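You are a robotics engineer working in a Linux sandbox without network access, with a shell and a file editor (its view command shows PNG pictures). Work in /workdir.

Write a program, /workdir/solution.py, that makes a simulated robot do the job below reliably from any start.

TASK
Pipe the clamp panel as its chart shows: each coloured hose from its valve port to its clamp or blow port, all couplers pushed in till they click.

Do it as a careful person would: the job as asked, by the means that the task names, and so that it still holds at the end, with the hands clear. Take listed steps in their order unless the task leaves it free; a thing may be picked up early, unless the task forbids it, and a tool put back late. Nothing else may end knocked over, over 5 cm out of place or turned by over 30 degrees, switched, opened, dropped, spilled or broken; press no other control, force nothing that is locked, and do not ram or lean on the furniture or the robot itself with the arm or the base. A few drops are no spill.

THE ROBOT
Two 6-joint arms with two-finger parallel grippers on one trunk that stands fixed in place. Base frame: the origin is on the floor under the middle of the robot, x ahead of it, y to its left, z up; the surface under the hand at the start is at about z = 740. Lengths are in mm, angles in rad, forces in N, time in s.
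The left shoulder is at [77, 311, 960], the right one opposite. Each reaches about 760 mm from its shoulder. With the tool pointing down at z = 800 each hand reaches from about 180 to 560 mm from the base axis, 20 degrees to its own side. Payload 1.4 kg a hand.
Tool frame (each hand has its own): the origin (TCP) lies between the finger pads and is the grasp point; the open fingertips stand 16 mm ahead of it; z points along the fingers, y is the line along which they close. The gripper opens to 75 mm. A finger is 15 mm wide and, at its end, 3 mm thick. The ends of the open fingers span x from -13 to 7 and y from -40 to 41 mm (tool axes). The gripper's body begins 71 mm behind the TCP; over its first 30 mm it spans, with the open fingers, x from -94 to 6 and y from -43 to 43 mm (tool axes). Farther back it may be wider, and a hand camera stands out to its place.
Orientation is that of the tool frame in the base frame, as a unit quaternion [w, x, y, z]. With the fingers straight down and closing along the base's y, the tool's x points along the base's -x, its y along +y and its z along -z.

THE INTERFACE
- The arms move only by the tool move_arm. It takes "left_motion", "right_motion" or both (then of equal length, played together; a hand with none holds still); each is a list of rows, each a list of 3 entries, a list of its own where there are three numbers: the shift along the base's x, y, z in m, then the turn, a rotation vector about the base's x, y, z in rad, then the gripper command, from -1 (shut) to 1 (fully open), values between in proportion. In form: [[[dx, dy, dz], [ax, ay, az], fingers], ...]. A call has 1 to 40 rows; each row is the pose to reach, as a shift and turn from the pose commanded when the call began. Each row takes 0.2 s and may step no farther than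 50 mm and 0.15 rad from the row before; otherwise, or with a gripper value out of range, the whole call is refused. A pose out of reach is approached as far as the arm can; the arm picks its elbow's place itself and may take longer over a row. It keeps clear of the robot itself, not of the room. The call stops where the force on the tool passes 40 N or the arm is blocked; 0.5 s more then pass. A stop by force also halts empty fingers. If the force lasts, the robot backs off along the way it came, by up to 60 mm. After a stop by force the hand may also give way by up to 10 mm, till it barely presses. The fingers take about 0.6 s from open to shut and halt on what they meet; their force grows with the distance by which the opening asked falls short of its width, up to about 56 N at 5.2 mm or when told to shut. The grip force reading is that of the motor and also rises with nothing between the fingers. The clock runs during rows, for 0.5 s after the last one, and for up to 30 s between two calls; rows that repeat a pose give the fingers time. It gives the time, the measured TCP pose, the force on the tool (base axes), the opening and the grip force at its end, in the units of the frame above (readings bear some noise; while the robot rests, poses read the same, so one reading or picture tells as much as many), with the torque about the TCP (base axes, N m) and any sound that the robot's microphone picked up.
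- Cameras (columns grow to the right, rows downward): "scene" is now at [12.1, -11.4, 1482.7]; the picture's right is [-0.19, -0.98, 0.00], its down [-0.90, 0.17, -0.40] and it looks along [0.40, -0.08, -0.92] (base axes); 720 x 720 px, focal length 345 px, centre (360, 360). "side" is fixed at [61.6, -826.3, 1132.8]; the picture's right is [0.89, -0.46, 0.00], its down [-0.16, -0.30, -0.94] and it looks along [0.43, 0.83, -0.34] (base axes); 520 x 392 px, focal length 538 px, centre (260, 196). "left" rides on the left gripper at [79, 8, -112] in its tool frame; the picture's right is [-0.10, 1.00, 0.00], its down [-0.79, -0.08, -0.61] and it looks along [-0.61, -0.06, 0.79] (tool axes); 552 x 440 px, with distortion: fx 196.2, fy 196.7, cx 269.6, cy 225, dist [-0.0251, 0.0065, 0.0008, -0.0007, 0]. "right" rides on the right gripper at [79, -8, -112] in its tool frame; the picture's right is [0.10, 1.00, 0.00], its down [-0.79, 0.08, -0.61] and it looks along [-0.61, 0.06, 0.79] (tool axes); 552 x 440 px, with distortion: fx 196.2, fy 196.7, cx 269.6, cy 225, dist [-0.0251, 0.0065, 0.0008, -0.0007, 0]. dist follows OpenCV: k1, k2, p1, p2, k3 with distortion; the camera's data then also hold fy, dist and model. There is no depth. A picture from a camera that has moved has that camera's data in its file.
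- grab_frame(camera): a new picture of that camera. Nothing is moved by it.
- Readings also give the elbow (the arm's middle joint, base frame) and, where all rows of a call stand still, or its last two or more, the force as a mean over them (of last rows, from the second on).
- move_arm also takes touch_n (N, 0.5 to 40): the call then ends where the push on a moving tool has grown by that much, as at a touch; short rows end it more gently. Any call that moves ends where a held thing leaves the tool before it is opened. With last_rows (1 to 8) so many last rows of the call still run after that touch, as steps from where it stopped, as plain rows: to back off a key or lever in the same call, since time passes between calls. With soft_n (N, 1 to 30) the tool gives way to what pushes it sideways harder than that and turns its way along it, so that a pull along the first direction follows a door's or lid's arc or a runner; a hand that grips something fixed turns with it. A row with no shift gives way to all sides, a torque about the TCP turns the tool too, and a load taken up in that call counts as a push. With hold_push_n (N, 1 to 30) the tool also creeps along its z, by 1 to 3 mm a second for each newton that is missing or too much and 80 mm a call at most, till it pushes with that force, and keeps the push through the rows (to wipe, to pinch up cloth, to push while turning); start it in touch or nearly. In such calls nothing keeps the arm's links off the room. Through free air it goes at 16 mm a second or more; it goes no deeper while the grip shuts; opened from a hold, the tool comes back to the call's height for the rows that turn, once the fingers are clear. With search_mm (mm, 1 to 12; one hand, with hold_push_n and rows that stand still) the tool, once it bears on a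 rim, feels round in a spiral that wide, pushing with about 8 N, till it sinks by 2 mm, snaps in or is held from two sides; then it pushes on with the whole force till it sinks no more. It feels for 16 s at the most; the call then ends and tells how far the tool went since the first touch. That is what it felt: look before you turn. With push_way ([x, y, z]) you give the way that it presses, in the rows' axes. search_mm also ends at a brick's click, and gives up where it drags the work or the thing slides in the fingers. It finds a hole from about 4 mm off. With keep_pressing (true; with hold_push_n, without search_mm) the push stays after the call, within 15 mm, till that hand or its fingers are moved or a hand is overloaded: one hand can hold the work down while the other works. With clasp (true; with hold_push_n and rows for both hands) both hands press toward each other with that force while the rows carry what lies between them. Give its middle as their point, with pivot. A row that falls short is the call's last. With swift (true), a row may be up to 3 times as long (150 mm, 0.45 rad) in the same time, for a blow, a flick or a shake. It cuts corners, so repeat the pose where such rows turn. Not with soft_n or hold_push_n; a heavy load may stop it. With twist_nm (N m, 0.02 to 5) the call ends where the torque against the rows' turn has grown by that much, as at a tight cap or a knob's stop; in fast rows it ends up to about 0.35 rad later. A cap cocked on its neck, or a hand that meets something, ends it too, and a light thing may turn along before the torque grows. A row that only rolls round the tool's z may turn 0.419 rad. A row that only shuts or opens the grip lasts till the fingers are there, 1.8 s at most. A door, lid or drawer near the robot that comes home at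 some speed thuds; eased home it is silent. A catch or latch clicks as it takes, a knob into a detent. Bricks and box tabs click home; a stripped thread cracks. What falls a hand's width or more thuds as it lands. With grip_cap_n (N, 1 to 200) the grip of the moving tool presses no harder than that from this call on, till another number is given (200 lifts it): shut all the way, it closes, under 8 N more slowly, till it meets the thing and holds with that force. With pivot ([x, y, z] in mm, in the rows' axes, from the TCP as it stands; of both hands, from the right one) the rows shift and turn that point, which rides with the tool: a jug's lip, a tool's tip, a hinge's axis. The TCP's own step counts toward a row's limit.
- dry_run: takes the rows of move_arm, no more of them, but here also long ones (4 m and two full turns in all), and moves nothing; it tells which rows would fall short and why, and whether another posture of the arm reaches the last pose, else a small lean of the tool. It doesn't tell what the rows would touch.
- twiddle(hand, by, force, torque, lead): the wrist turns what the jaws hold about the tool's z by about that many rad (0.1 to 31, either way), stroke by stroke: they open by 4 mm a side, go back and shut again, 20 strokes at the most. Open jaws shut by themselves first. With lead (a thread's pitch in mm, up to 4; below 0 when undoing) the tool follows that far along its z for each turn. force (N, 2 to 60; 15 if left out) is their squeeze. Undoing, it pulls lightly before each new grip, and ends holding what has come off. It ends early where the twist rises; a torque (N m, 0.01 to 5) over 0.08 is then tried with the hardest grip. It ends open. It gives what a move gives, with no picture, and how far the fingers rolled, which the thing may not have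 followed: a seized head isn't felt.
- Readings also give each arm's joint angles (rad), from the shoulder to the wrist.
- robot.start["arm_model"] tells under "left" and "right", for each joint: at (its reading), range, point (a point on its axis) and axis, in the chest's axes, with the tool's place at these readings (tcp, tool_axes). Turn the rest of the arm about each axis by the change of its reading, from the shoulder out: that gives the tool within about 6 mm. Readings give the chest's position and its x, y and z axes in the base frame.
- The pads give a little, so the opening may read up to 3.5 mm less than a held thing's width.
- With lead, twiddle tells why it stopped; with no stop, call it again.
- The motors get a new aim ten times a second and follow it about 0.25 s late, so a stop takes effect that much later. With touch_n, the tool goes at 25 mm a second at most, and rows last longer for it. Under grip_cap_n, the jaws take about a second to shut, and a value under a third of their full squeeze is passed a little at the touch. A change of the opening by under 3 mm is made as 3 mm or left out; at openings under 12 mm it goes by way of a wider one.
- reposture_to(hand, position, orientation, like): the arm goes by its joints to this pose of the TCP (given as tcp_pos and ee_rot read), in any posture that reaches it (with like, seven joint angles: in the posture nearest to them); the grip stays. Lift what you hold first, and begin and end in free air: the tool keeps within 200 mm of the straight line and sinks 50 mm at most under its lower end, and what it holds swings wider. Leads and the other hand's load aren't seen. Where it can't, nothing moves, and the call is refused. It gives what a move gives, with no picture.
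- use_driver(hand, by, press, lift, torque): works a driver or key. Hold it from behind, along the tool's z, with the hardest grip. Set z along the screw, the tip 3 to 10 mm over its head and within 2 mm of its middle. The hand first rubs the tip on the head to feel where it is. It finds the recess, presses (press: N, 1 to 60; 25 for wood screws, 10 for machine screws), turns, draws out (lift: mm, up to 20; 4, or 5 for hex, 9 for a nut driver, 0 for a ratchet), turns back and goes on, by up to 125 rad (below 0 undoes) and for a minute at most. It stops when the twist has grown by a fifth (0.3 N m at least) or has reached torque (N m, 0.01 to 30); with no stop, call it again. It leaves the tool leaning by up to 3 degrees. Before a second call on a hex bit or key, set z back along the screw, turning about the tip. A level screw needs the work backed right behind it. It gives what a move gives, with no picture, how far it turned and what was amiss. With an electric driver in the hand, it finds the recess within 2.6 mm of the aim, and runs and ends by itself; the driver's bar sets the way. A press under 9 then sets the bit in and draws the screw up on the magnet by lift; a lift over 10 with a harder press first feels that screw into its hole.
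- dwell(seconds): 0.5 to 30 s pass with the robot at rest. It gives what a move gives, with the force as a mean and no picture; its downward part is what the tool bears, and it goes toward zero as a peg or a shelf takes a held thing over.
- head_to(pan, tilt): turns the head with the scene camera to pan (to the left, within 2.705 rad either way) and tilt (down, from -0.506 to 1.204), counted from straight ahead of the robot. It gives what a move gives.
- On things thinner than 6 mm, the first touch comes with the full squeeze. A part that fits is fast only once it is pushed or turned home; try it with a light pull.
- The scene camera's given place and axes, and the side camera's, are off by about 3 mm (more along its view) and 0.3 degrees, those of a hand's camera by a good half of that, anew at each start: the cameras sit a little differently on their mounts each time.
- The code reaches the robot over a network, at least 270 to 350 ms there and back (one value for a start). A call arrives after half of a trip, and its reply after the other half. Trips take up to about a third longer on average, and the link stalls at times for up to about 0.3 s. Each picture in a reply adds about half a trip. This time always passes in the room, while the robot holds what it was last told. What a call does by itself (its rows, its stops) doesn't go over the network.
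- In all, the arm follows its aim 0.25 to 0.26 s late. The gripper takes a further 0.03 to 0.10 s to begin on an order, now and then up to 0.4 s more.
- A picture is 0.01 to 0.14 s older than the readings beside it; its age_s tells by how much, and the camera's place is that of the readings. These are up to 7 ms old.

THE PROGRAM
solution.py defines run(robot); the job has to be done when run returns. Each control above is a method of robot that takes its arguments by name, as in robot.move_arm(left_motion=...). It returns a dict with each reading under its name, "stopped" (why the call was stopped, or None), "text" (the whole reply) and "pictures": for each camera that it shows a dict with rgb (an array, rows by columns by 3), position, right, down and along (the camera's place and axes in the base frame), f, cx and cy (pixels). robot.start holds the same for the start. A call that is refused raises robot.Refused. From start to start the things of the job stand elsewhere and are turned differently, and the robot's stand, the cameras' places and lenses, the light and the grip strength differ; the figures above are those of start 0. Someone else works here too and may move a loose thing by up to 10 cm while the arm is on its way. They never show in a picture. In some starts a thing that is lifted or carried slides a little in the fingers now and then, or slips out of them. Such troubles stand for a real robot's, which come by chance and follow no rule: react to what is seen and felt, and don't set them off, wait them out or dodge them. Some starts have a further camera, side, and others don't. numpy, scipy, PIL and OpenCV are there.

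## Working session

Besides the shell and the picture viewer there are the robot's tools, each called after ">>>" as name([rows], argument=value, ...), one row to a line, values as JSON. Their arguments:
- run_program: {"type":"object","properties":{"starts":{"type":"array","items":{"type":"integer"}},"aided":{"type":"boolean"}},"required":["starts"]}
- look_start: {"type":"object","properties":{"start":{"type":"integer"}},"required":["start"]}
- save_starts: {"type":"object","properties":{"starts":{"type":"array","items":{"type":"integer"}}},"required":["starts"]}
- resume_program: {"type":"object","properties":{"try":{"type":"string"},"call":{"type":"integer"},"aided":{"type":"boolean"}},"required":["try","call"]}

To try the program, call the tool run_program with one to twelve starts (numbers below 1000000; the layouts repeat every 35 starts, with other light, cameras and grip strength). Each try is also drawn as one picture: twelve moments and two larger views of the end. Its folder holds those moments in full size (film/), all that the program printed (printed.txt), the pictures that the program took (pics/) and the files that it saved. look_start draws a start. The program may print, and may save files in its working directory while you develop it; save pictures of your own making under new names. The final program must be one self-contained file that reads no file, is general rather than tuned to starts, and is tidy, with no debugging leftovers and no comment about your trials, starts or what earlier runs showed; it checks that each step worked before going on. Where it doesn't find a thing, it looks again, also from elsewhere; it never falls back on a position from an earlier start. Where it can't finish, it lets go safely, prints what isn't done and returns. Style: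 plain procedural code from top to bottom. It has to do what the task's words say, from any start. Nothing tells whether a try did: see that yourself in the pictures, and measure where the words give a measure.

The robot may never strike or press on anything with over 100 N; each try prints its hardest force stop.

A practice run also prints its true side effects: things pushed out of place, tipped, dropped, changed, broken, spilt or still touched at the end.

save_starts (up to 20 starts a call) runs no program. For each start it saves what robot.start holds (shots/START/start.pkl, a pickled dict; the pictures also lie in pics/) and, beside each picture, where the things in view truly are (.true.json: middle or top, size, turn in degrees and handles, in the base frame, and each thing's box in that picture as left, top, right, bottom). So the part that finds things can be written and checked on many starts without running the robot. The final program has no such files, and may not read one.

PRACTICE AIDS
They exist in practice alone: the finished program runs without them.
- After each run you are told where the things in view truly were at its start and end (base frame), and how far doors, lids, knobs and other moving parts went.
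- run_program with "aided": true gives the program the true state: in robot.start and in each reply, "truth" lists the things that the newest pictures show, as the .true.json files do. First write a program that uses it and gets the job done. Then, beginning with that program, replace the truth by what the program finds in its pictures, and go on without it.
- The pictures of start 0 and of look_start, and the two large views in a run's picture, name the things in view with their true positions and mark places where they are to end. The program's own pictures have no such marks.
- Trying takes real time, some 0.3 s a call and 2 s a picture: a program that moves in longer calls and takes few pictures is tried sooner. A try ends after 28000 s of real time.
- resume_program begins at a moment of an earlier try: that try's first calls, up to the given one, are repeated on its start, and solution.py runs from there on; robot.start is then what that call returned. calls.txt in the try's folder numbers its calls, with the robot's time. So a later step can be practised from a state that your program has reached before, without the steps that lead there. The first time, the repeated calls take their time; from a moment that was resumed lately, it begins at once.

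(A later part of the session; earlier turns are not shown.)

```bash
cd /workdir && dev/lg 15 70
```

```text
  51.2 c27 survey yellow [(([ 184.4, -262. ,    8. ]), ([-1. ,  0.3,  0. ])), (([-125.4, -182. ,    8. ]), ([ 1. , -0.3,  0. ]))]
  51.2 c28 peek 15
  51.2 c28 pick_up yellow
  51.2 c28 take right yellow
  62.6 c32    case free yellow true-guess [0. 0. 0.] [-0.  0.]
  77.6 c37 bring_first_end right yellow
  77.6 c37 first [94.  55.8] 0.0 0.9735265116171844
  85.3 c41 peek 18 19
  92.5 c42 plug right yellow
  96.2 c45    case held yellow true-guess [-0.  -0.4  1.1] [ 0.3 -0.2]
 101.3 c49    case held yellow true-guess [ 0.2  0.  -0.3] [0.  0.6]
 104.5 c50 push_home right
 106.2 c51    push 1 reached 3.2 [-0.1 -0.7] true (([-1. ,  0. , -2.5]), 1) F [0.0, -0.5, 1.7]
 108.6 c52    push 8 reached 8.0 [ 1.1 -2.1] true (([ 0. ,  0. , -8.5]), 1) F [2.4, 3.5, 3.8]
 110.7 c53    push 14 reached 11.5 [-0.1 -3.9] true (([  0. ,   0. , -11.5]), 1) F [-0.3, 2.0, 14.0]
 110.7 c54    ! snap None
 112.6 c54    push 18 reached 15.1 [-1.7 -6.1] true (([  0. ,   0. , -14.5]), 1) F [1.5, 2.5, 15.7]
 118.6 c56 let_go right
 128.1 c62 survey yellow [(([-70. ,  -0. ,  35.5]), ([0., 0., 1.])), (([ 27.5, 187.7,   0.6]), ([-0.4, -0.6,  0.7]))]
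 128.1 c63 peek 27
 128.1 c63 take left yellow
 139.2 c67    look 29 left False None [0. 0. 0.] [0. 0. 0.]
 139.2 c67    case free yellow true-guess [0. 0. 0.] [0. 0.]
 147.4 c71 bring_second_end left yellow
 147.4 c71 second -86.0 [0.]
 156.5 c74 plug left yellow
 160.5 c77    case held yellow true-guess [2.1 0.4 2.4] [ 0.1 -0.1]
 167.1 c82    case held yellow true-guess [-0.6  0.4  0.1] [-0. -0.]
 173.6 c85 push_home left
 175.6 c86    push 1 reached 2.3 [0.6 0. ] true (([ 0. ,  0. , -1.5]), 0) F [-3.5, 2.0, 4.8]
 177.7 c87    push 8 reached 7.6 [-0.3  1.4] true (([ 0. ,  0. , -7.5]), 1) F [1.4, -0.4, 11.9]
 177.7 c88    ! snap None
 179.8 c88    push 14 reached 12.8 [-2.2  3.1] true (([  0. ,   0. , -12.5]), 1) F [-2.8, 0.5, 16.1]
 185.7 c90 let_go left
 194.4 c96 survey green [(([267.9, 293.3,   8. ]), ([-1. ,  0.1,  0. ])), (([-50.9, 318.7,   8. ]), ([ 1. , -0.1,  0. ]))]
 194.4 c97 peek 37
 194.4 c97 pick_up green right
 194.4 c97 take left green
 204.7 c101    case free green true-guess [0. 0. 0.] [0. 0.]
 219.4 c106 hand_over left green
 227.9 c110    look 41 left False None [0. 0. 0.] [0. 0. 0.]
 227.9 c111    case hang green true-guess [-17.1  30.7  -7.9] [ 3.4 -4.4]
 227.9 c111 take right green
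 238.8 c115    case free green true-guess [0. 0. 0.] [-0.  0.]
 250.7 c120 let_go left
 259.9 c123 bring_first_end right green
 259.9 c123 first [ 82.  -24.2] 1.7431250330280523 2.5875662967165605
 259.9 c124    text ['right hand out of reach, approached as far as the arm can: row 10 (row 10: joint 4 at its end (1 is at the shoulder); short by 3.0 mm and 0.035 rad)']
 262.9 c124 Traceback (most recent call last):
RuntimeError: a pose was out of reach
```

```bash
cd /workdir; ls; ls src dev; wc -l src/*; cat src/a_head.py src/b_arm.py
```

```text
dev
pics
runs
shots
solution.py
src
start0
view
dev:
ba.pkl
ba.py
ba2.pkl
build.py
camlib.py
e1.py
e2.py
e3.py
e4.py
e5.py
e6.py
e7.py
e8.py
e9.py
ed.py
idk.py
lg
lib0.py
mont.py
mont2.py
mv.py
pan1.py
pan2.py
panels.pkl
rect.py
reg.pkl
rl.py
t_arm.py
t_arm2.py
t_lay.py
t_ov.py
t_reg.py

src:
a_head.py
b_arm.py
c_cam.py
d_move.py
e_look.py
f_see.py
g_job.py
z_dev.py
  124 src/a_head.py
  200 src/b_arm.py
  197 src/c_cam.py
  126 src/d_move.py
  128 src/e_look.py
    1 src/f_see.py
  282 src/g_job.py
  145 src/z_dev.py
 1203 total
"""Pipe the clamp panel: five hoses, each from its valve port to its clamp or blow port.

The hoses are fitted from the middle outward, so that every port can be reached from its free side.
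The panel's lettering and ports serve as landmarks by which the arms and cameras are calibrated.
Lengths are in mm. A pose is a pair (position, rotation matrix) in the base frame. A coupler's pose
has its origin at the tip of the nipple and its z toward the hose.
"""
import cv2
import numpy as np
from scipy.optimize import least_squares
from scipy.spatial.distance import cdist
from scipy.spatial.transform import Rotation

HANDS = ("left", "right")
SIDE = {"left": 1.0, "right": -1.0}
OTHER = {"left": "right", "right": "left"}
AHEAD, LEFT, UP = np.eye(3)
DEGREE = np.pi / 180
TABLE_Z = 740.0
RANDOM = np.random.default_rng(0)

# The panel in its own frame: origin on the table under its middle, x to the valve block, y to the left.
PLATE_Z = 8.0
VALVE_PORTS = np.array([(70.0, y, 46.5) for y in (90, 45, 0, -45, -90)])
CLAMP_PORTS = np.array([(-70.0, y, 48.5) for y in (112, 58, 0, -58, -112)])
LAMPS = np.array([(102.5, y, 37.7) for y in VALVE_PORTS[:, 1]])
PLATE = ((-125, -150, 0), (125, 150, PLATE_Z))
BLOW_BLOCK = ((-83, -12, 8), (-57, 12, 40))
BLOCKS = ([((53, -115, 8), (87, 115, 38))]
          + [((87, y - 12, 8), (112, y + 12, 37)) for y in VALVE_PORTS[:, 1]]
          + [((-85, y - 10, 8), (-55, y + 10, 40)) for y in (112, 58, -58, -112)]
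          + [((-82, y - 17, 8), (-58, y + 17, 36)) for y in (85, -85)]
          + [((-81, y - 4, 12), (-59, y + 4, 35)) for y in (145, -145)])
# White lettering on the plate: text, left and right y, top and bottom x, stroke width.
LETTERING = [("1", 96.7, 83.3, 39.4, 19.6, 3.8), ("2", 52.1, 38.4, 39.4, 19.6, 3.6),
             ("3", 7.3, -6.5, 39.4, 19.6, 3.6), ("4", -37.0, -52.3, 39.4, 19.6, 3.6),
             ("5", -82.8, -96.7, 39.4, 19.6, 3.6),
             ("A", 119.9, 104.2, -27.6, -44.6, 3.3), ("B", 65.4, 50.5, -27.6, -44.6, 3.3),
             ("A", -50.0, -65.6, -27.6, -44.6, 3.3), ("B", -104.5, -119.4, -27.6, -44.6, 3.3),
             ("LEFT", 131.1, 97.5, -102.8, -112.4, 2.0), ("CLAMP", 92.8, 44.6, -102.8, -112.4, 2.0),
             ("BLOW", 21.0, -21.3, -106.4, -116.3, 2.0),
             ("RIGHT", -44.2, -82.6, -103.2, -112.3, 2.0), ("CLAMP", -86.8, -131.0, -103.2, -112.3, 2.0)]
# The chart leans back behind the panel; its own y runs to the left and its z up the sheet.
CHART = (np.array([226.0, 0.0, 12.0]), Rotation.from_euler("y", 30, degrees=True).as_matrix())


# ---------------------------------------------------------------- geometry

def unit(v):
    v = np.asarray(v, float)
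    return v / np.maximum(np.linalg.norm(v, axis=-1, keepdims=True), 1e-9)


def length(v):
    return np.linalg.norm(v, axis=-1)


def dot(a, b):
    return (a * b).sum(-1)


def times(amounts, vector):
    return np.asarray(amounts, float)[..., None] * vector


def bearing(v):
    return np.arctan2(v[..., 1], v[..., 0])


def level(angle):
    """The level unit vector with this bearing."""
    return times(np.cos(angle), AHEAD) + times(np.sin(angle), LEFT)


def turn(vector):
    return Rotation.from_rotvec(vector).as_matrix()


def turn_between(start, end):
    return Rotation.from_matrix(end @ start.swapaxes(-1, -2)).as_rotvec()


def to_base(pose, points):
    return np.einsum("...ij,...j->...i", pose[1], np.asarray(points, float)) + pose[0]


def to_local(pose, points):
    return (np.asarray(points, float) - pose[0]) @ pose[1]


def compose(a, b):
    return to_base(a, b[0]), a[1] @ b[1]


def inverse(pose):
    back = pose[1].swapaxes(-1, -2)
    return to_base((0.0, back), -pose[0]), back


def shifted(pose, shift):
    return pose[0] + shift, pose[1]


def nudged(pose, step):
    """The pose shifted by step[:3] and turned about its own origin by step[3:]."""
    return pose[0] + step[..., :3], turn(step[..., 3:]) @ pose[1]


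def step_between(start, end):
    return np.concatenate([end[0] - start[0], turn_between(start[1], end[1])], -1)


def combinations(*ranges):
    return [column.ravel() for column in np.meshgrid(*ranges, indexing="ij")]


def box_corners(box):
    return np.stack(combinations(*np.array(box, float).T), -1)


def ring(centre, radius, corners):
    return centre + radius * level(np.arange(corners) * 2 * np.pi / corners)


# ---------------------------------------------------------------- the arms and their calibration

UPPER_ARM, FOREARM, ELBOW_CRANK, WRIST_LINK = 264.0, 252.3, 0.240, 73.9
WRIST_IN_TOOL = np.array([-44.0, 0.0, -166.5])
WEIGHT_IN_TOOL = np.array([-35.0, 0.0, -115.0])
JOINT_RANGE = np.array([(-2.0, -1.536, 0.0, -1.536, -1.536, -2.059), (2.0, 2.059, 3.054, 1.536, 1.536, 2.059)])
JOINT_STIFFNESS = np.array([240.0, 220.0, 240.0, 10.5, 10.5, 10.5])
# The trim says how the true robot differs from its readings. It holds the shift and turn of the base,
# then five rows of six for each arm: joint offsets, sag per mm of lever, backlash under the hand's
# weight, play left by the last long move, and the shift and turn of the camera on its mount.
OFFSET, SAG, BACKLASH, PLAY, MOUNT = range(5)
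ARM_TRIM = np.array([[0.0, -0.018, 0.012, 0.0, 0.0, 0.0],
                     [0.0, 4.5e-5, 1e-5, 4e-5, 4e-5, 4e-5],
                     [0.0, 0.0, 0.0, 0.002, 0.004, 0.003],
                     [0.0] * 6,
                     [0.0] * 6])
ARM_DOUBT = np.array([[0.02, 0.02, 0.02, 0.04, 0.03, 0.05],
                      [1e-7, 2e-5, 2e-5, 6e-5, 6e-5, 6e-5],
                      [1e-5, 1e-5, 1e-5, 0.002, 0.002, 0.002],
                      [0.0015, 0.0005, 0.0005, 0.002, 0.002, 0.002],
                      [1.5, 1.5, 2.0, 0.003, 0.003, 0.003]])
FIRST_TRIM = np.r_[np.zeros(4), ARM_TRIM.ravel(), ARM_TRIM.ravel()]
FIRST_DOUBT = np.r_[5.0, 5.0, 1.5, 0.006, ARM_DOUBT.ravel(), ARM_DOUBT.ravel()]
TRIM_ROWS = {hand: 4 + 30 * k + np.arange(30).reshape(5, 6) for k, hand in enumerate(HANDS)}


def shoulder(hand):
    return np.array([60.0, 300.0 * SIDE[hand], 960.0])


def tool_axes(heading, lean):
    """The tool's axes with the fingers leaning out from straight down toward a heading."""
    return turn(times(heading, UP)) @ turn(times(np.pi - lean, LEFT))


def linkage(hand, joints):
    """The tool's pose, a point on each joint's axis, and those axes."""
    swing, lift, elbow, pitch, yaw, roll = np.moveaxis(joints, -1, 0)
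    out, across = level(swing), level(swing + np.pi / 2)
    slope = lift + elbow + pitch
    upper, lower, link, hinge = (times(np.sin(angle), out) + times(np.cos(angle), UP)
                                 for angle in (lift, lift + elbow - ELBOW_CRANK, slope, slope - np.pi / 2))
    z = times(np.cos(yaw), link) + times(np.sin(yaw), across)
    x = -times(np.cos(roll), hinge) - times(np.sin(roll), np.cross(z, hinge))
    axes = np.stack([x, np.cross(z, x), z], -1)
    spans = [0 * out, 20 * out, UPPER_ARM * upper, FOREARM * lower, WRIST_LINK * link, 0 * out]
    points = shoulder(hand) + np.cumsum(np.stack(spans, -2), -2)
    return (points[..., 5, :] - axes @ WRIST_IN_TOOL, axes), points, np.stack([0 * out + UP, across, across, across, hinge, z], -2)


def solve_joints(hand, pose):
    """The joint angles for a pose of the tool; beyond reach the elbow is straight."""
    wrist = to_base(pose, WRIST_IN_TOOL) - shoulder(hand)
    x, z = pose[1][..., 0], pose[1][..., 2]
    swing = bearing(wrist)
    out = level(swing)
    slope = np.arctan2(dot(z, out), z[..., 2]) % (2 * np.pi)
    far, high = dot(wrist, out) - 20 - WRIST_LINK * np.sin(slope), wrist[..., 2] - WRIST_LINK * np.cos(slope)
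    bend = np.arccos(np.clip((far ** 2 + high ** 2 - UPPER_ARM ** 2 - FOREARM ** 2) / (2 * UPPER_ARM * FOREARM), -1, 1))
    lift = np.arctan2(far, high) - np.arctan2(FOREARM * np.sin(bend), UPPER_ARM + FOREARM * np.cos(bend))
    unrolled = times(np.cos(slope), out) - times(np.sin(slope), UP)
    return np.stack([swing, lift, bend + ELBOW_CRANK, slope - lift - bend - ELBOW_CRANK,
                     np.arcsin(np.clip(dot(z, level(swing + np.pi / 2)), -1, 1)),
                     np.arctan2(dot(np.cross(unrolled, x), z), dot(unrolled, x))], -1)


def leeway(joints):
    """How far the joints are from their stops and from awkward postures, in rad."""
    stops = np.minimum(joints - JOINT_RANGE[0], JOINT_RANGE[1] - joints).min(-1)
    return np.minimum.reduce([stops, joints[..., 2] - 0.55, 2.8 - joints[..., 2], 1.35 - abs(joints[..., 4])])


def levers(hand, joints, point):
    """The lever about each joint of a downward force at a point of the tool."""
    pose, points, axes = linkage(hand, joints)
    return -np.cross(axes, to_base(pose, point)[..., None, :] - points)[..., 2]


def joint_errors(trim, hand, joints):
    rows, lever = trim[TRIM_ROWS[hand]], levers(hand, joints, WEIGHT_IN_TOOL)
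    return rows[OFFSET] + rows[PLAY] + rows[SAG] * lever + rows[BACKLASH] * np.tanh(lever / 10)


def true_base(trim):
    return trim[:3], turn(trim[3] * UP)


def tool_at(trim, hand, joints):
    """Where the tool truly is when the joints read these angles."""
    return compose(true_base(trim), linkage(hand, joints + joint_errors(trim, hand, joints))[0])


def joints_to(job, hand, pose):
    """What the joints have to read for the tool to be truly at this pose."""
    true = solve_joints(hand, compose(inverse(true_base(job["trim"])), pose))
    return true - joint_errors(job["trim"], hand, true - joint_errors(job["trim"], hand, true))


def read_pose(reply, hand):
    return np.array(reply[hand + "_tcp_pos"], float), Rotation.from_quat(np.roll(reply[hand + "_ee_rot"], -1)).as_matrix()


def joints_now(job, hand):
    return solve_joints(hand, read_pose(job["reply"], hand))


def tool_now(job, hand):
    return tool_at(job["trim"], hand, joints_now(job, hand))


# ---------------------------------------------------------------- keeping clear of things

ROBOT_BOXES = [((-90, -450, 798), (167, 450, 857)), ((-70, -50, 850), (40, 50, 1600))]
PANEL_BOXES = ([((-2000, -2000, -500), (2000, 2000, 0)), PLATE, BLOW_BLOCK] + BLOCKS
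               + [(port - (10, 10, 9), port + (10, 10, 0)) for port in np.r_[VALVE_PORTS, CLAMP_PORTS]])
# The chart's foot, and the neighbouring work with its own chart.
BENCH_BOXES = [((218, -205, 0), (400, 205, 14)), ((-90, -470, 0), (50, -425, 22)),
               ((-200, -900, 0), (200, -490, 130)), ((200, -900, 0), (500, -500, 330))]
CHART_BOXES = [((-2, -218, 0), (15, 218, 313))]
# A finger's outline as x, z and thickness in the tool's frame.
FINGER = np.array([(7, 16, 3), (-10, 16, 3), (7, 0, 5.5), (-22, 0, 5.5), (7, -20, 10), (-40, -20, 10),
                   (7, -42, 18), (-57, -42, 18), (7, -70, 26), (-94, -62, 26)], float)


def gripper_balls(hand, gap):
    """Balls (x, y, z, radius) that fill the gripper, in the tool's frame."""
    balls = []
    for z in (14.5, 8, 0, -9, -19, -31, -45, -60):
        radius = np.interp(-z, -FINGER[::2, 1], FINGER[::2, 2]) / 2
        back = np.interp(-z, -FINGER[1::2, 1], FINGER[1::2, 0])
        balls += [(x, side * (gap / 2 + radius), z, radius)
                  for side in (-1, 1) for x in np.linspace(7 - radius, back + 1.3 * radius, 3)]
    balls += [(-89, side * (gap / 2 + 8), -65, 5) for side in (-1, 1)]
    balls += [(x, y, -80, 11) for x in (-85, -58, -30, -3) for y in (-34, 0, 34)]
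    balls += [(-82, 0, -105, 18)] + [(-44, 0, z, 31) for z in (-110, -140, -170, -195)]
    balls += [(x, 0, -127, 8) for x in (5, 25, 45, 65)] + [(92, 9 * SIDE[hand], -124, 19)]
    return np.array(balls, float)


def arm_balls(job, hand, joints, gap):
    """Centres and radii of balls that fill an arm, for a list of postures."""
    base = true_base(job["trim"])
    pose, points, axes = linkage(hand, joints + joint_errors(job["trim"], hand, joints))
    balls = gripper_balls(hand, gap)
    limbs = [(points[:, 4] + reach * axes[:, 4], 33) for reach in (35, 68)]
    limbs += [(points[:, 3] + reach * axes[:, 3], 36) for reach in (-15, 15)] + [(points[:, 3] + 45 * axes[:, 4], 30)]
    limbs += [(points[:, k] + part * (points[:, k + 1] - points[:, k]), 45) for k in (1, 2) for part in (0, 0.2, 0.4, 0.6, 0.8)]
    centres = np.concatenate([balls[:, :3] @ pose[1].swapaxes(1, 2) + pose[0][:, None], np.stack([c for c, _ in limbs], 1)], 1)
    return centres @ base[1].T + base[0], np.r_[balls[:, 3], [radius for _, radius in limbs]]


def box_distance(points, boxes):
    """Distance of points from the nearest box, below zero inside one."""
    coordinates = np.ascontiguousarray(np.moveaxis(points, -1, 0), np.float32)
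    nearest = np.full(points.shape[:-1], np.inf, np.float32)
    for low, high in np.array(boxes, np.float32):
        beyond = [np.maximum(a - c, c - b) for a, b, c in zip(low, high, coordinates)]
        outside = np.sqrt(sum(np.maximum(b, 0) ** 2 for b in beyond))
        nearest = np.minimum(nearest, outside + np.minimum(np.maximum.reduce(beyond), 0))
    return nearest


def bench_distance(job, points):
    local = to_local(job["panel"], points)
    return np.minimum(box_distance(local, PANEL_BOXES + BENCH_BOXES), box_distance(to_local(CHART, local), CHART_BOXES))


def hose_line(first, second):
    """Points along a hose that bends freely between two couplers."""
    ends = [to_base(end, 44 * UP) for end in (first, second)]
    t = np.linspace(0, 1, 24)[:, None]
    lines = [(1 - t) ** 2 * (1 + 2 * t) * ends[0] + t ** 2 * (3 - 2 * t) * ends[1]
             + pull * t * (1 - t) * ((1 - t) * first[1][:, 2] + t * second[1][:, 2]) for pull in range(150, 600, 10)]
    return min(lines, key=lambda line: abs(length(np.diff(line, axis=0)).sum() - 232))


def hose_balls(job, spared=None):
    """Balls along the couplers that are known to be somewhere, and along the hoses that stand up."""
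    balls = [np.zeros((1, 4))]
    for colour, ends in job["ends"].items():
        if colour != spared:
            balls += [np.c_[to_base(end, times((8, 21, 34), UP)), (5, 8, 9)] for end in ends]
            if len(ends) == 2 and job["plugged"][colour]:
                balls.append(np.c_[hose_line(*ends), np.full(24, 3.0)])
    return np.concatenate(balls)


def clearance(job, hand, joints, gap, spared=None, other_arm=True):
    """The least distance from anything for each of a list of postures; one hose may be left out."""
    centres, radii = arm_balls(job, hand, np.atleast_2d(joints), gap)
    things = hose_balls(job, spared)
    if other_arm:
        other = OTHER[hand]
        places, sizes = arm_balls(job, other, joints_now(job, other)[None], job["reply"][other + "_finger_gap"])
        things = np.r_[things, np.c_[places[0], sizes + 8]]
    room = np.minimum(bench_distance(job, centres), box_distance(to_local(true_base(job["trim"]), centres), ROBOT_BOXES))
    room = np.minimum(room, [(cdist(posture, things[:, :3]) - things[:, 3]).min(1) for posture in centres])
    return (room - radii).min(1)
```

```bash
cd /workdir; cat src/c_cam.py src/d_move.py
```

```text
# ---------------------------------------------------------------- pictures

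def make_view(picture):
    """An undistorted picture with its camera matrix and the camera's pose as it was read."""
    matrix = np.array([[picture["f"], 0, picture["cx"]], [0, picture.get("fy", picture["f"]), picture["cy"]], [0, 0, 1.0]])
    rgb = np.asarray(picture["rgb"], np.float32)
    if picture.get("dist") is not None:
        maps = cv2.initUndistortRectifyMap(matrix, np.asarray(picture["dist"], float), None, matrix,
                                           rgb.shape[1::-1], cv2.CV_32FC1)
        rgb = np.clip(cv2.remap(rgb, maps[0], maps[1], cv2.INTER_CUBIC, borderMode=cv2.BORDER_REPLICATE), 0, 255)
    axes = Rotation.from_matrix(np.array([picture["right"], picture["down"], picture["along"]], float).T).as_matrix()
    return {"rgb": rgb, "matrix": matrix, "pose": (np.array(picture["position"], float), axes),
            "hidden": np.zeros(rgb.shape[:2], bool)}


def project(view, points, pose=None):
    """Pixels (column, row) of points in the base frame."""
    local = to_local(pose or view["pose"], points)
    return local[..., :2] / np.maximum(local[..., 2:], 5.0) * view["matrix"].diagonal()[:2] + view["matrix"][:2, 2]


def rays(view, pixels):
    flat = (np.asarray(pixels, float) - view["matrix"][:2, 2]) / view["matrix"].diagonal()[:2]
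    return unit(np.concatenate([flat, np.ones_like(flat[..., :1])], -1) @ view["pose"][1].T)


def sample(image, pixels):
    """Bilinear samples at a two-dimensional array of pixels."""
    return cv2.remap(image, pixels.astype(np.float32), None, cv2.INTER_LINEAR, borderMode=cv2.BORDER_REPLICATE)


def warmth(rgb):
    return (rgb[..., 0] - rgb[..., 2]) / (rgb[..., 0] + rgb[..., 2] + 40)


def fill_hull(canvas, pixels, value):
    corners = np.round(np.clip(pixels, -2e4, 2e4) * 16).astype(np.int32)
    cv2.fillConvexPoly(canvas, cv2.convexHull(corners), value, cv2.LINE_8, 4)


# ---------------------------------------------------------------- the panel as a landmark

def draw_lettering():
    """The plate's lettering at 4 px/mm, as the robot reads it."""
    sheet = np.zeros((1000, 1200), np.uint8)
    for text, left, right, top, bottom, stroke in LETTERING:
        strokes = np.zeros((300, 1200), np.uint8)
        cv2.putText(strokes, text, (20, 250), cv2.FONT_HERSHEY_SIMPLEX, 8, 255, 1)
        if text == "1":
            cv2.line(strokes, (62, 250), (150, 250), 255)
        rows, cols = np.nonzero(strokes)
        ys = np.interp(cols, (cols.min(), cols.max()), (left - stroke / 2, right + stroke / 2))
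        xs = np.interp(rows, (rows.min(), rows.max()), (top - stroke / 2, bottom + stroke / 2))
        for x, y in zip(xs, ys):
            cv2.circle(sheet, (round((150 - y) * 64), round((125 - x) * 64)), round(stroke * 30), 255, -1, cv2.LINE_8, 4)
    return sheet


SHEET = draw_lettering()


def draw_panel(view, panel):
    """What the camera should see of the panel: one picture of its lettering, one of its brass and lamps."""
    zoom = 4
    height, width = view["rgb"].shape[:2]
    matrix = np.array([[zoom, 0, (zoom - 1) / 2], [0, zoom, (zoom - 1) / 2], [0, 0, 1]]) @ view["matrix"]
    big = {"matrix": matrix, "pose": compose(inverse(panel), view["pose"])}
    eye, axes = big["pose"]
    warp = matrix @ axes.T @ np.c_[(0, -0.25, 0), (-0.25, 0, 0), np.array([125, 150, PLATE_Z]) - eye]
    letters = cv2.warpPerspective(SHEET, warp, (width * zoom, height * zoom))
    brass = np.zeros_like(letters)
    solids = [(box_corners(box), 0) for box in BLOCKS] + [(box_corners(BLOW_BLOCK), 255)]
    solids.sort(key=lambda solid: -np.linalg.norm(solid[0].mean(0) - eye))
    solids += [(np.r_[ring(lamp - UP, 2.8, 8), ring(lamp + UP, 2.0, 8)], 255) for lamp in LAMPS]
    for port in sorted(np.r_[VALVE_PORTS, CLAMP_PORTS], key=lambda port: -np.linalg.norm(port - eye)):
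        solids += [(np.r_[ring(port - 8.5 * UP, 10.8, 6), ring(port - UP, 10.8, 6)], 255), (ring(port, 5.0, 16), 0)]
    for corners, value in solids:
        if to_local(big["pose"], corners)[:, 2].max() > 5:
            fill_hull(letters, project(big, corners), 0)
            fill_hull(brass, project(big, corners), value)
    return [cv2.GaussianBlur(cv2.resize(layer, (width, height), interpolation=cv2.INTER_AREA).astype(np.float32), (0, 0), 0.7)
            for layer in (letters, brass)]


def match_marks(view, panel, reach):
    """For each mark in sight: its place, its expected pixel, its match at all shifts within reach, its firmness."""
    marks = [(0, ((bottom - 3, right - 3, PLATE_Z), (top + 3, left + 3, PLATE_Z))) for _, left, right, top, bottom, _ in LETTERING]
    marks += [(1, (port - (11, 10, 8), port + (11, 10, 0))) for port in np.r_[VALVE_PORTS, CLAMP_PORTS]]
    marks += [(1, (lamp - (5, 5, 1), lamp + (5, 5, 1))) for lamp in LAMPS]
    drawn = draw_panel(view, panel)
    layers = [np.pad(layer, reach, mode="edge") for layer in (view["rgb"].min(2), warmth(view["rgb"]))]
    matches = []
    for layer, box in marks:
        corners = to_base(panel, box_corners(box))
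        pixels = project(view, corners)
        (left, top), (right, bottom) = np.floor(pixels.min(0) - 0.5).astype(int), np.ceil(pixels.max(0) + 1.5).astype(int)
        if min(left, top) < 0 or right > drawn[0].shape[1] or bottom > drawn[0].shape[0]:
            continue
        patch = drawn[layer][top:bottom, left:right]
        if to_local(view["pose"], corners)[:, 2].min() < 20 or patch.std() < 12 or view["hidden"][top:bottom, left:right].mean() > 0.1:
            continue
        fit = cv2.matchTemplate(layers[layer][top:bottom + 2 * reach, left:right + 2 * reach], patch, cv2.TM_CCOEFF_NORMED)
        slopes = np.stack(np.gradient(patch)[::-1], -1).reshape(-1, 2)
        values, vectors = np.linalg.eigh(slopes.T @ slopes)
        noise = 0.25 + 0.006 * max(patch.shape)
        firmness = np.sqrt(np.maximum(values, 0) / values[1])[:, None] * vectors.T / noise
        matches.append((corners.mean(0), project(view, corners.mean(0)), fit, firmness))
    return matches


def pixel_jacobian(view, points):
    steps = np.diag([0.1] * 3 + [1e-3] * 3)
    return np.stack([(project(view, points, nudged(view["pose"], step)) - project(view, points)) / step.sum() for step in steps], -1)


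def peak_near(fit, guess, radius):
    """The sub-pixel shift and the height of the peak of a match near a guessed shift, or None."""
    reach = len(fit) // 2
    col, row = np.clip(np.round(guess).astype(int) + reach, radius, 2 * reach - radius)
    window = fit[row - radius:row + radius + 1, col - radius:col + radius + 1]
    i, j = np.unravel_index(window.argmax(), window.shape)
    if min(i, j) == 0 or max(i, j) == 2 * radius or window[i, j] < 0.65:
        return None
    w = window[i - 1:i + 2, j - 1:j + 2].astype(float)
    mixed = (w[0, 0] + w[2, 2] - w[0, 2] - w[2, 0]) / 4
    curve = np.array([[w[1, 0] + w[1, 2] - 2 * w[1, 1], mixed], [mixed, w[0, 1] + w[2, 1] - 2 * w[1, 1]]])
    offset = -np.linalg.solve(curve - 1e-4 * np.eye(2), [(w[1, 2] - w[1, 0]) / 2, (w[2, 1] - w[0, 1]) / 2])
    return np.array([col + j, row + i]) - radius - reach + np.clip(offset, -1, 1), w[1, 1]


def register(view, panel, spread):
    """Correct a view's camera pose by the panel's marks, given the covariance of that pose.

    Returns the information matrix of what the marks told, or None if too few of them agree.
    """
    prior = view["pose"]
    trial = dict(view)
    for reach in (32, 5, 4):
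        matches = match_marks(trial, panel, reach)
        if len(matches) < 4:
            return None
        shifts = np.zeros((len(matches), 2))
        if reach > 5:
            guesses = RANDOM.multivariate_normal(np.zeros(6), spread, 12000) * RANDOM.uniform(0.5, 2.0, (12000, 1))
            shifts = np.einsum("mij,gj->gmi", pixel_jacobian(trial, np.array([m[0] for m in matches])), guesses)
            cells = np.clip(np.round(shifts).astype(int) + reach, 0, 2 * reach)
            votes = sum(cv2.GaussianBlur(cv2.dilate(np.maximum(m[2], 0) ** 3, np.ones((3, 3))), (0, 0), 1.0)
                        [cells[:, k, 1], cells[:, k, 0]] for k, m in enumerate(matches))
            shifts = shifts[votes.argmax()]
        peaks = [(m, peak_near(m[2], shift, 4 if reach > 4 else 3)) for m, shift in zip(matches, shifts)]
        peaks = [(m[0], m[1] + peak[0], m[3] * min(1.0, 0.1 / max(1 - peak[1], 0.01))) for m, peak in peaks if peak]
        if len(peaks) < 4:
            return None
        points, pixels, weights = (np.array(column) for column in zip(*peaks))
        whiten = np.linalg.cholesky(np.linalg.inv(spread)).T

        def misfit(step):
            errors = project(view, points, nudged(prior, step)) - pixels
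            return np.r_[np.einsum("mij,mj->mi", weights, errors).ravel(), whiten @ step]

        step = least_squares(misfit, step_between(prior, trial["pose"]), loss="soft_l1", x_scale="jac").x
        result = least_squares(misfit, step, loss="cauchy", f_scale=1.5, x_scale="jac")
        trial["pose"] = nudged(prior, result.x)
    good = np.linalg.norm(project(trial, points) - pixels, axis=1) < 1.3
    view["dbg"] = (points, pixels, good, len(matches))  # DEV
    if good.sum() < max(4, 0.35 * len(matches)):
        return None
    view["pose"] = trial["pose"]
    rows = np.einsum("mij,mjk->mik", weights[good], pixel_jacobian(view, points[good])).reshape(-1, 6)
    return rows.T @ rows


def find_panel(view):
    """The panel's pose from a picture taken from above, or None."""
    xs, ys = np.arange(700, 60, -2.0), np.arange(450, -450, -2.0)
    grid = np.stack(np.broadcast_arrays(xs[:, None], ys[None, :], TABLE_Z + PLATE_Z), -1)
    top = sample(view["rgb"].min(2), project(view, grid))
    top = np.clip(top - cv2.morphologyEx(top, cv2.MORPH_OPEN, np.ones((9, 9))), 0, 80)
    best = (-1.0, None)
    for yaw in np.arange(-30, 30.1, 1.5):
        spin = cv2.getRotationMatrix2D((74.5, 62), yaw, 1.0)
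        pattern = cv2.warpAffine(cv2.resize(SHEET, (150, 125), interpolation=cv2.INTER_AREA), spin, (150, 125))
        fit = cv2.matchTemplate(top, cv2.GaussianBlur(pattern.astype(np.float32), (0, 0), 1.0), cv2.TM_CCOEFF_NORMED)
        _, score, _, (col, row) = cv2.minMaxLoc(fit)
        if score > best[0]:
            best = (score, (np.array([xs[row] - 124, ys[col] - 149, TABLE_Z]), turn(np.radians(yaw) * UP)))
    panel = best[1]
    lever = np.r_[np.cross(UP, view["pose"][0] - panel[0]), UP]
    spread = np.diag([4.0, 4.0, 0.01, 1e-5, 1e-5, 1e-5]) ** 2 + np.outer(lever, lever) * 0.02 ** 2
    trial = dict(view)
    if register(trial, panel, spread) is None:
        return None
    view["dbg"] = trial["dbg"]  # DEV
    place, axes = compose(view["pose"], compose(inverse(trial["pose"]), panel))
    return np.r_[place[:2], TABLE_Z], turn(np.arctan2(axes[1, 0], axes[0, 0]) * UP)

# ---------------------------------------------------------------- moving

def row_counts(hand, track):
    """How many full-speed rows each stretch of a joint track takes."""
    places, axes = linkage(hand, track)[0]
    steps = step_between((places[:-1], axes[:-1]), (places[1:], axes[1:]))
    return np.maximum.reduce([length(steps[:, :3]) / 42, length(steps[:, 3:]) / 0.13, abs(np.diff(track, axis=0)).max(1) / 0.16]) + 1e-6


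def subdivide(corners, pieces):
    return np.concatenate([corners[:1]] + [np.linspace(a, b, pieces + 1)[1:] for a, b in zip(corners, corners[1:])])


def send(job, tracks):
    """Play one row for each posture of equally long joint tracks."""
    count = len(next(iter(tracks.values())))
    for first in range(0, count, 40):
        motions = {}
        for hand, track in tracks.items():
            places, axes = linkage(hand, np.array(track[first:first + 40]))[0]
            motions[hand + "_motion"] = [[(step[:3] / 1000).tolist(), step[3:].tolist(), job["gap"][hand] / 37.5 - 1]
                                         for step in unwrapped(step_between(job["aim"][hand], (places, axes)))]
            job["aim"][hand] = (places[-1], axes[-1])
        job["reply"] = job["robot"].move_arm(**motions)
        if job["reply"]["stopped"] or "out of reach" in job["reply"]["text"]:
            job["aim"].update({hand: read_pose(job["reply"], hand) for hand in tracks})
            raise RuntimeError(job["reply"]["stopped"] or "a pose was out of reach")


def unwrapped(steps):
    """Steps whose rotation vectors run on smoothly past half a turn."""
    for before, step in zip(steps, steps[1:]):
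        if length(step[3:] - before[3:]) > np.pi:
            step[3:] -= 2 * np.pi * unit(step[3:])
    return steps


def drive(job, routes, pace=1.0):
    """Move one or both arms smoothly through lists of postures."""
    tracks = {hand: subdivide(np.array([solve_joints(hand, job["aim"][hand]), *route]), max(2, 40 // len(route)))
              for hand, route in routes.items()}
    marks = {hand: np.r_[0, np.cumsum(row_counts(hand, track))] for hand, track in tracks.items()}
    count = int(max(mark[-1] for mark in marks.values()) / pace) + 3
    speeds = np.minimum(3, np.minimum(np.arange(1, count + 1), np.arange(count, 0, -1)))
    parts = np.r_[np.cumsum(speeds) / speeds.sum(), 1.0]
    send(job, {hand: np.stack([np.interp(parts * marks[hand][-1], marks[hand], angles) for angles in track.T], -1)
               for hand, track in tracks.items()})


def straight(job, hand, start, end):
    """Postures along the straight way between two poses of the tool."""
    return joints_to(job, hand, nudged(start, times(np.linspace(0.125, 1, 8), step_between(start, end))))


def glide(job, hand, pose, pace=0.3):
    """Move the tool straight to a pose, keeping the lead that its aim has over it."""
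    lead = np.clip(solve_joints(hand, job["aim"][hand]) - joints_now(job, hand), -0.03, 0.03)
    drive(job, {hand: straight(job, hand, tool_now(job, hand), pose) + lead}, pace)


def settle(job, hand, pose, tolerance):
    """Glide to a pose and take up what the joints' friction leaves."""
    for _ in range(4):
        glide(job, hand, pose)
        if length(tool_now(job, hand)[0] - pose[0]) < tolerance:
            break


def set_gap(job, hand, gap):
    job["gap"][hand] = gap
    send(job, {hand: [solve_joints(hand, job["aim"][hand])] * 3})


def find_route(job, hand, goal, spared):
    """Postures by which an arm gets to a goal with room all the way."""
    start, gap = joints_now(job, hand), max(job["gap"][hand], 15)
    nodes = [start, goal]
    for joints in (start, goal, (start + goal) / 2):
        place, axes = tool_at(job["trim"], hand, joints)
        shifts = np.r_[times((50, 110, 180), UP), RANDOM.uniform((-60, -40, 0), (90, 140, 200), (6, 3)) * (1, SIDE[hand], 1)]
        nodes += [node for node in joints_to(job, hand, (place + shifts, axes)) if leeway(node) > 0.03]
    room = clearance(job, hand, np.array(nodes), gap, spared)
    stops = [k for k in range(2, len(nodes)) if room[k] > 20]
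    cost = cdist(*[np.array(nodes) * (2, 2, 1.5, 1, 1, 0.7)] * 2) + 0.1
    routes = [(0, 1)] + [(0, a, 1) for a in stops] + [(0, a, b, 1) for a in stops for b in stops if a != b]
    spare = {}

    def slack(a, b):
        if (a, b) not in spare:
            track = np.linspace(nodes[a], nodes[b], 6 + int(12 * cost[a, b]))
            places = linkage(hand, track)[0][0]
            needed = np.minimum.reduce([min(room[k], 22) - 2 + 0.1 * length(places - places[end]) for k, end in ((a, 0), (b, -1))])
            spare[a, b] = (clearance(job, hand, track, gap, spared) - np.minimum(needed, 20)).min()
        return spare[a, b]

    routes.sort(key=lambda route: cost[route[:-1], route[1:]].sum())
    for allowance in (0, -12):
        for route in routes:
            if all(slack(a, b) >= allowance for a, b in zip(route, route[1:])):
                return [nodes[k] for k in route[1:]]
    raise RuntimeError(f"the {hand} arm has no clear way")


def loosen(job, hand):
    """After a long move the play in the joints is unknown again."""
    play = TRIM_ROWS[hand][PLAY]
    job["trim"][play] = job["doubt"][play] = job["doubt"][:, play] = 0.0
    job["doubt"][play, play] = ARM_DOUBT[PLAY] ** 2


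def travel(job, hand, pose, pace=1.0, spared=None):
    """Take the tool to a pose by a way that is clear of everything."""
    goal = joints_to(job, hand, pose)
    if abs(goal - joints_now(job, hand)).max() > 0.03:
        drive(job, {hand: find_route(job, hand, goal, spared)}, pace)
        loosen(job, hand)


def parked(hand):
    return np.array([290.0, 410.0 * SIDE[hand], 1010.0]), tool_axes(0.0, 0.2)


def park(job, hand):
    travel(job, hand, parked(hand))
```

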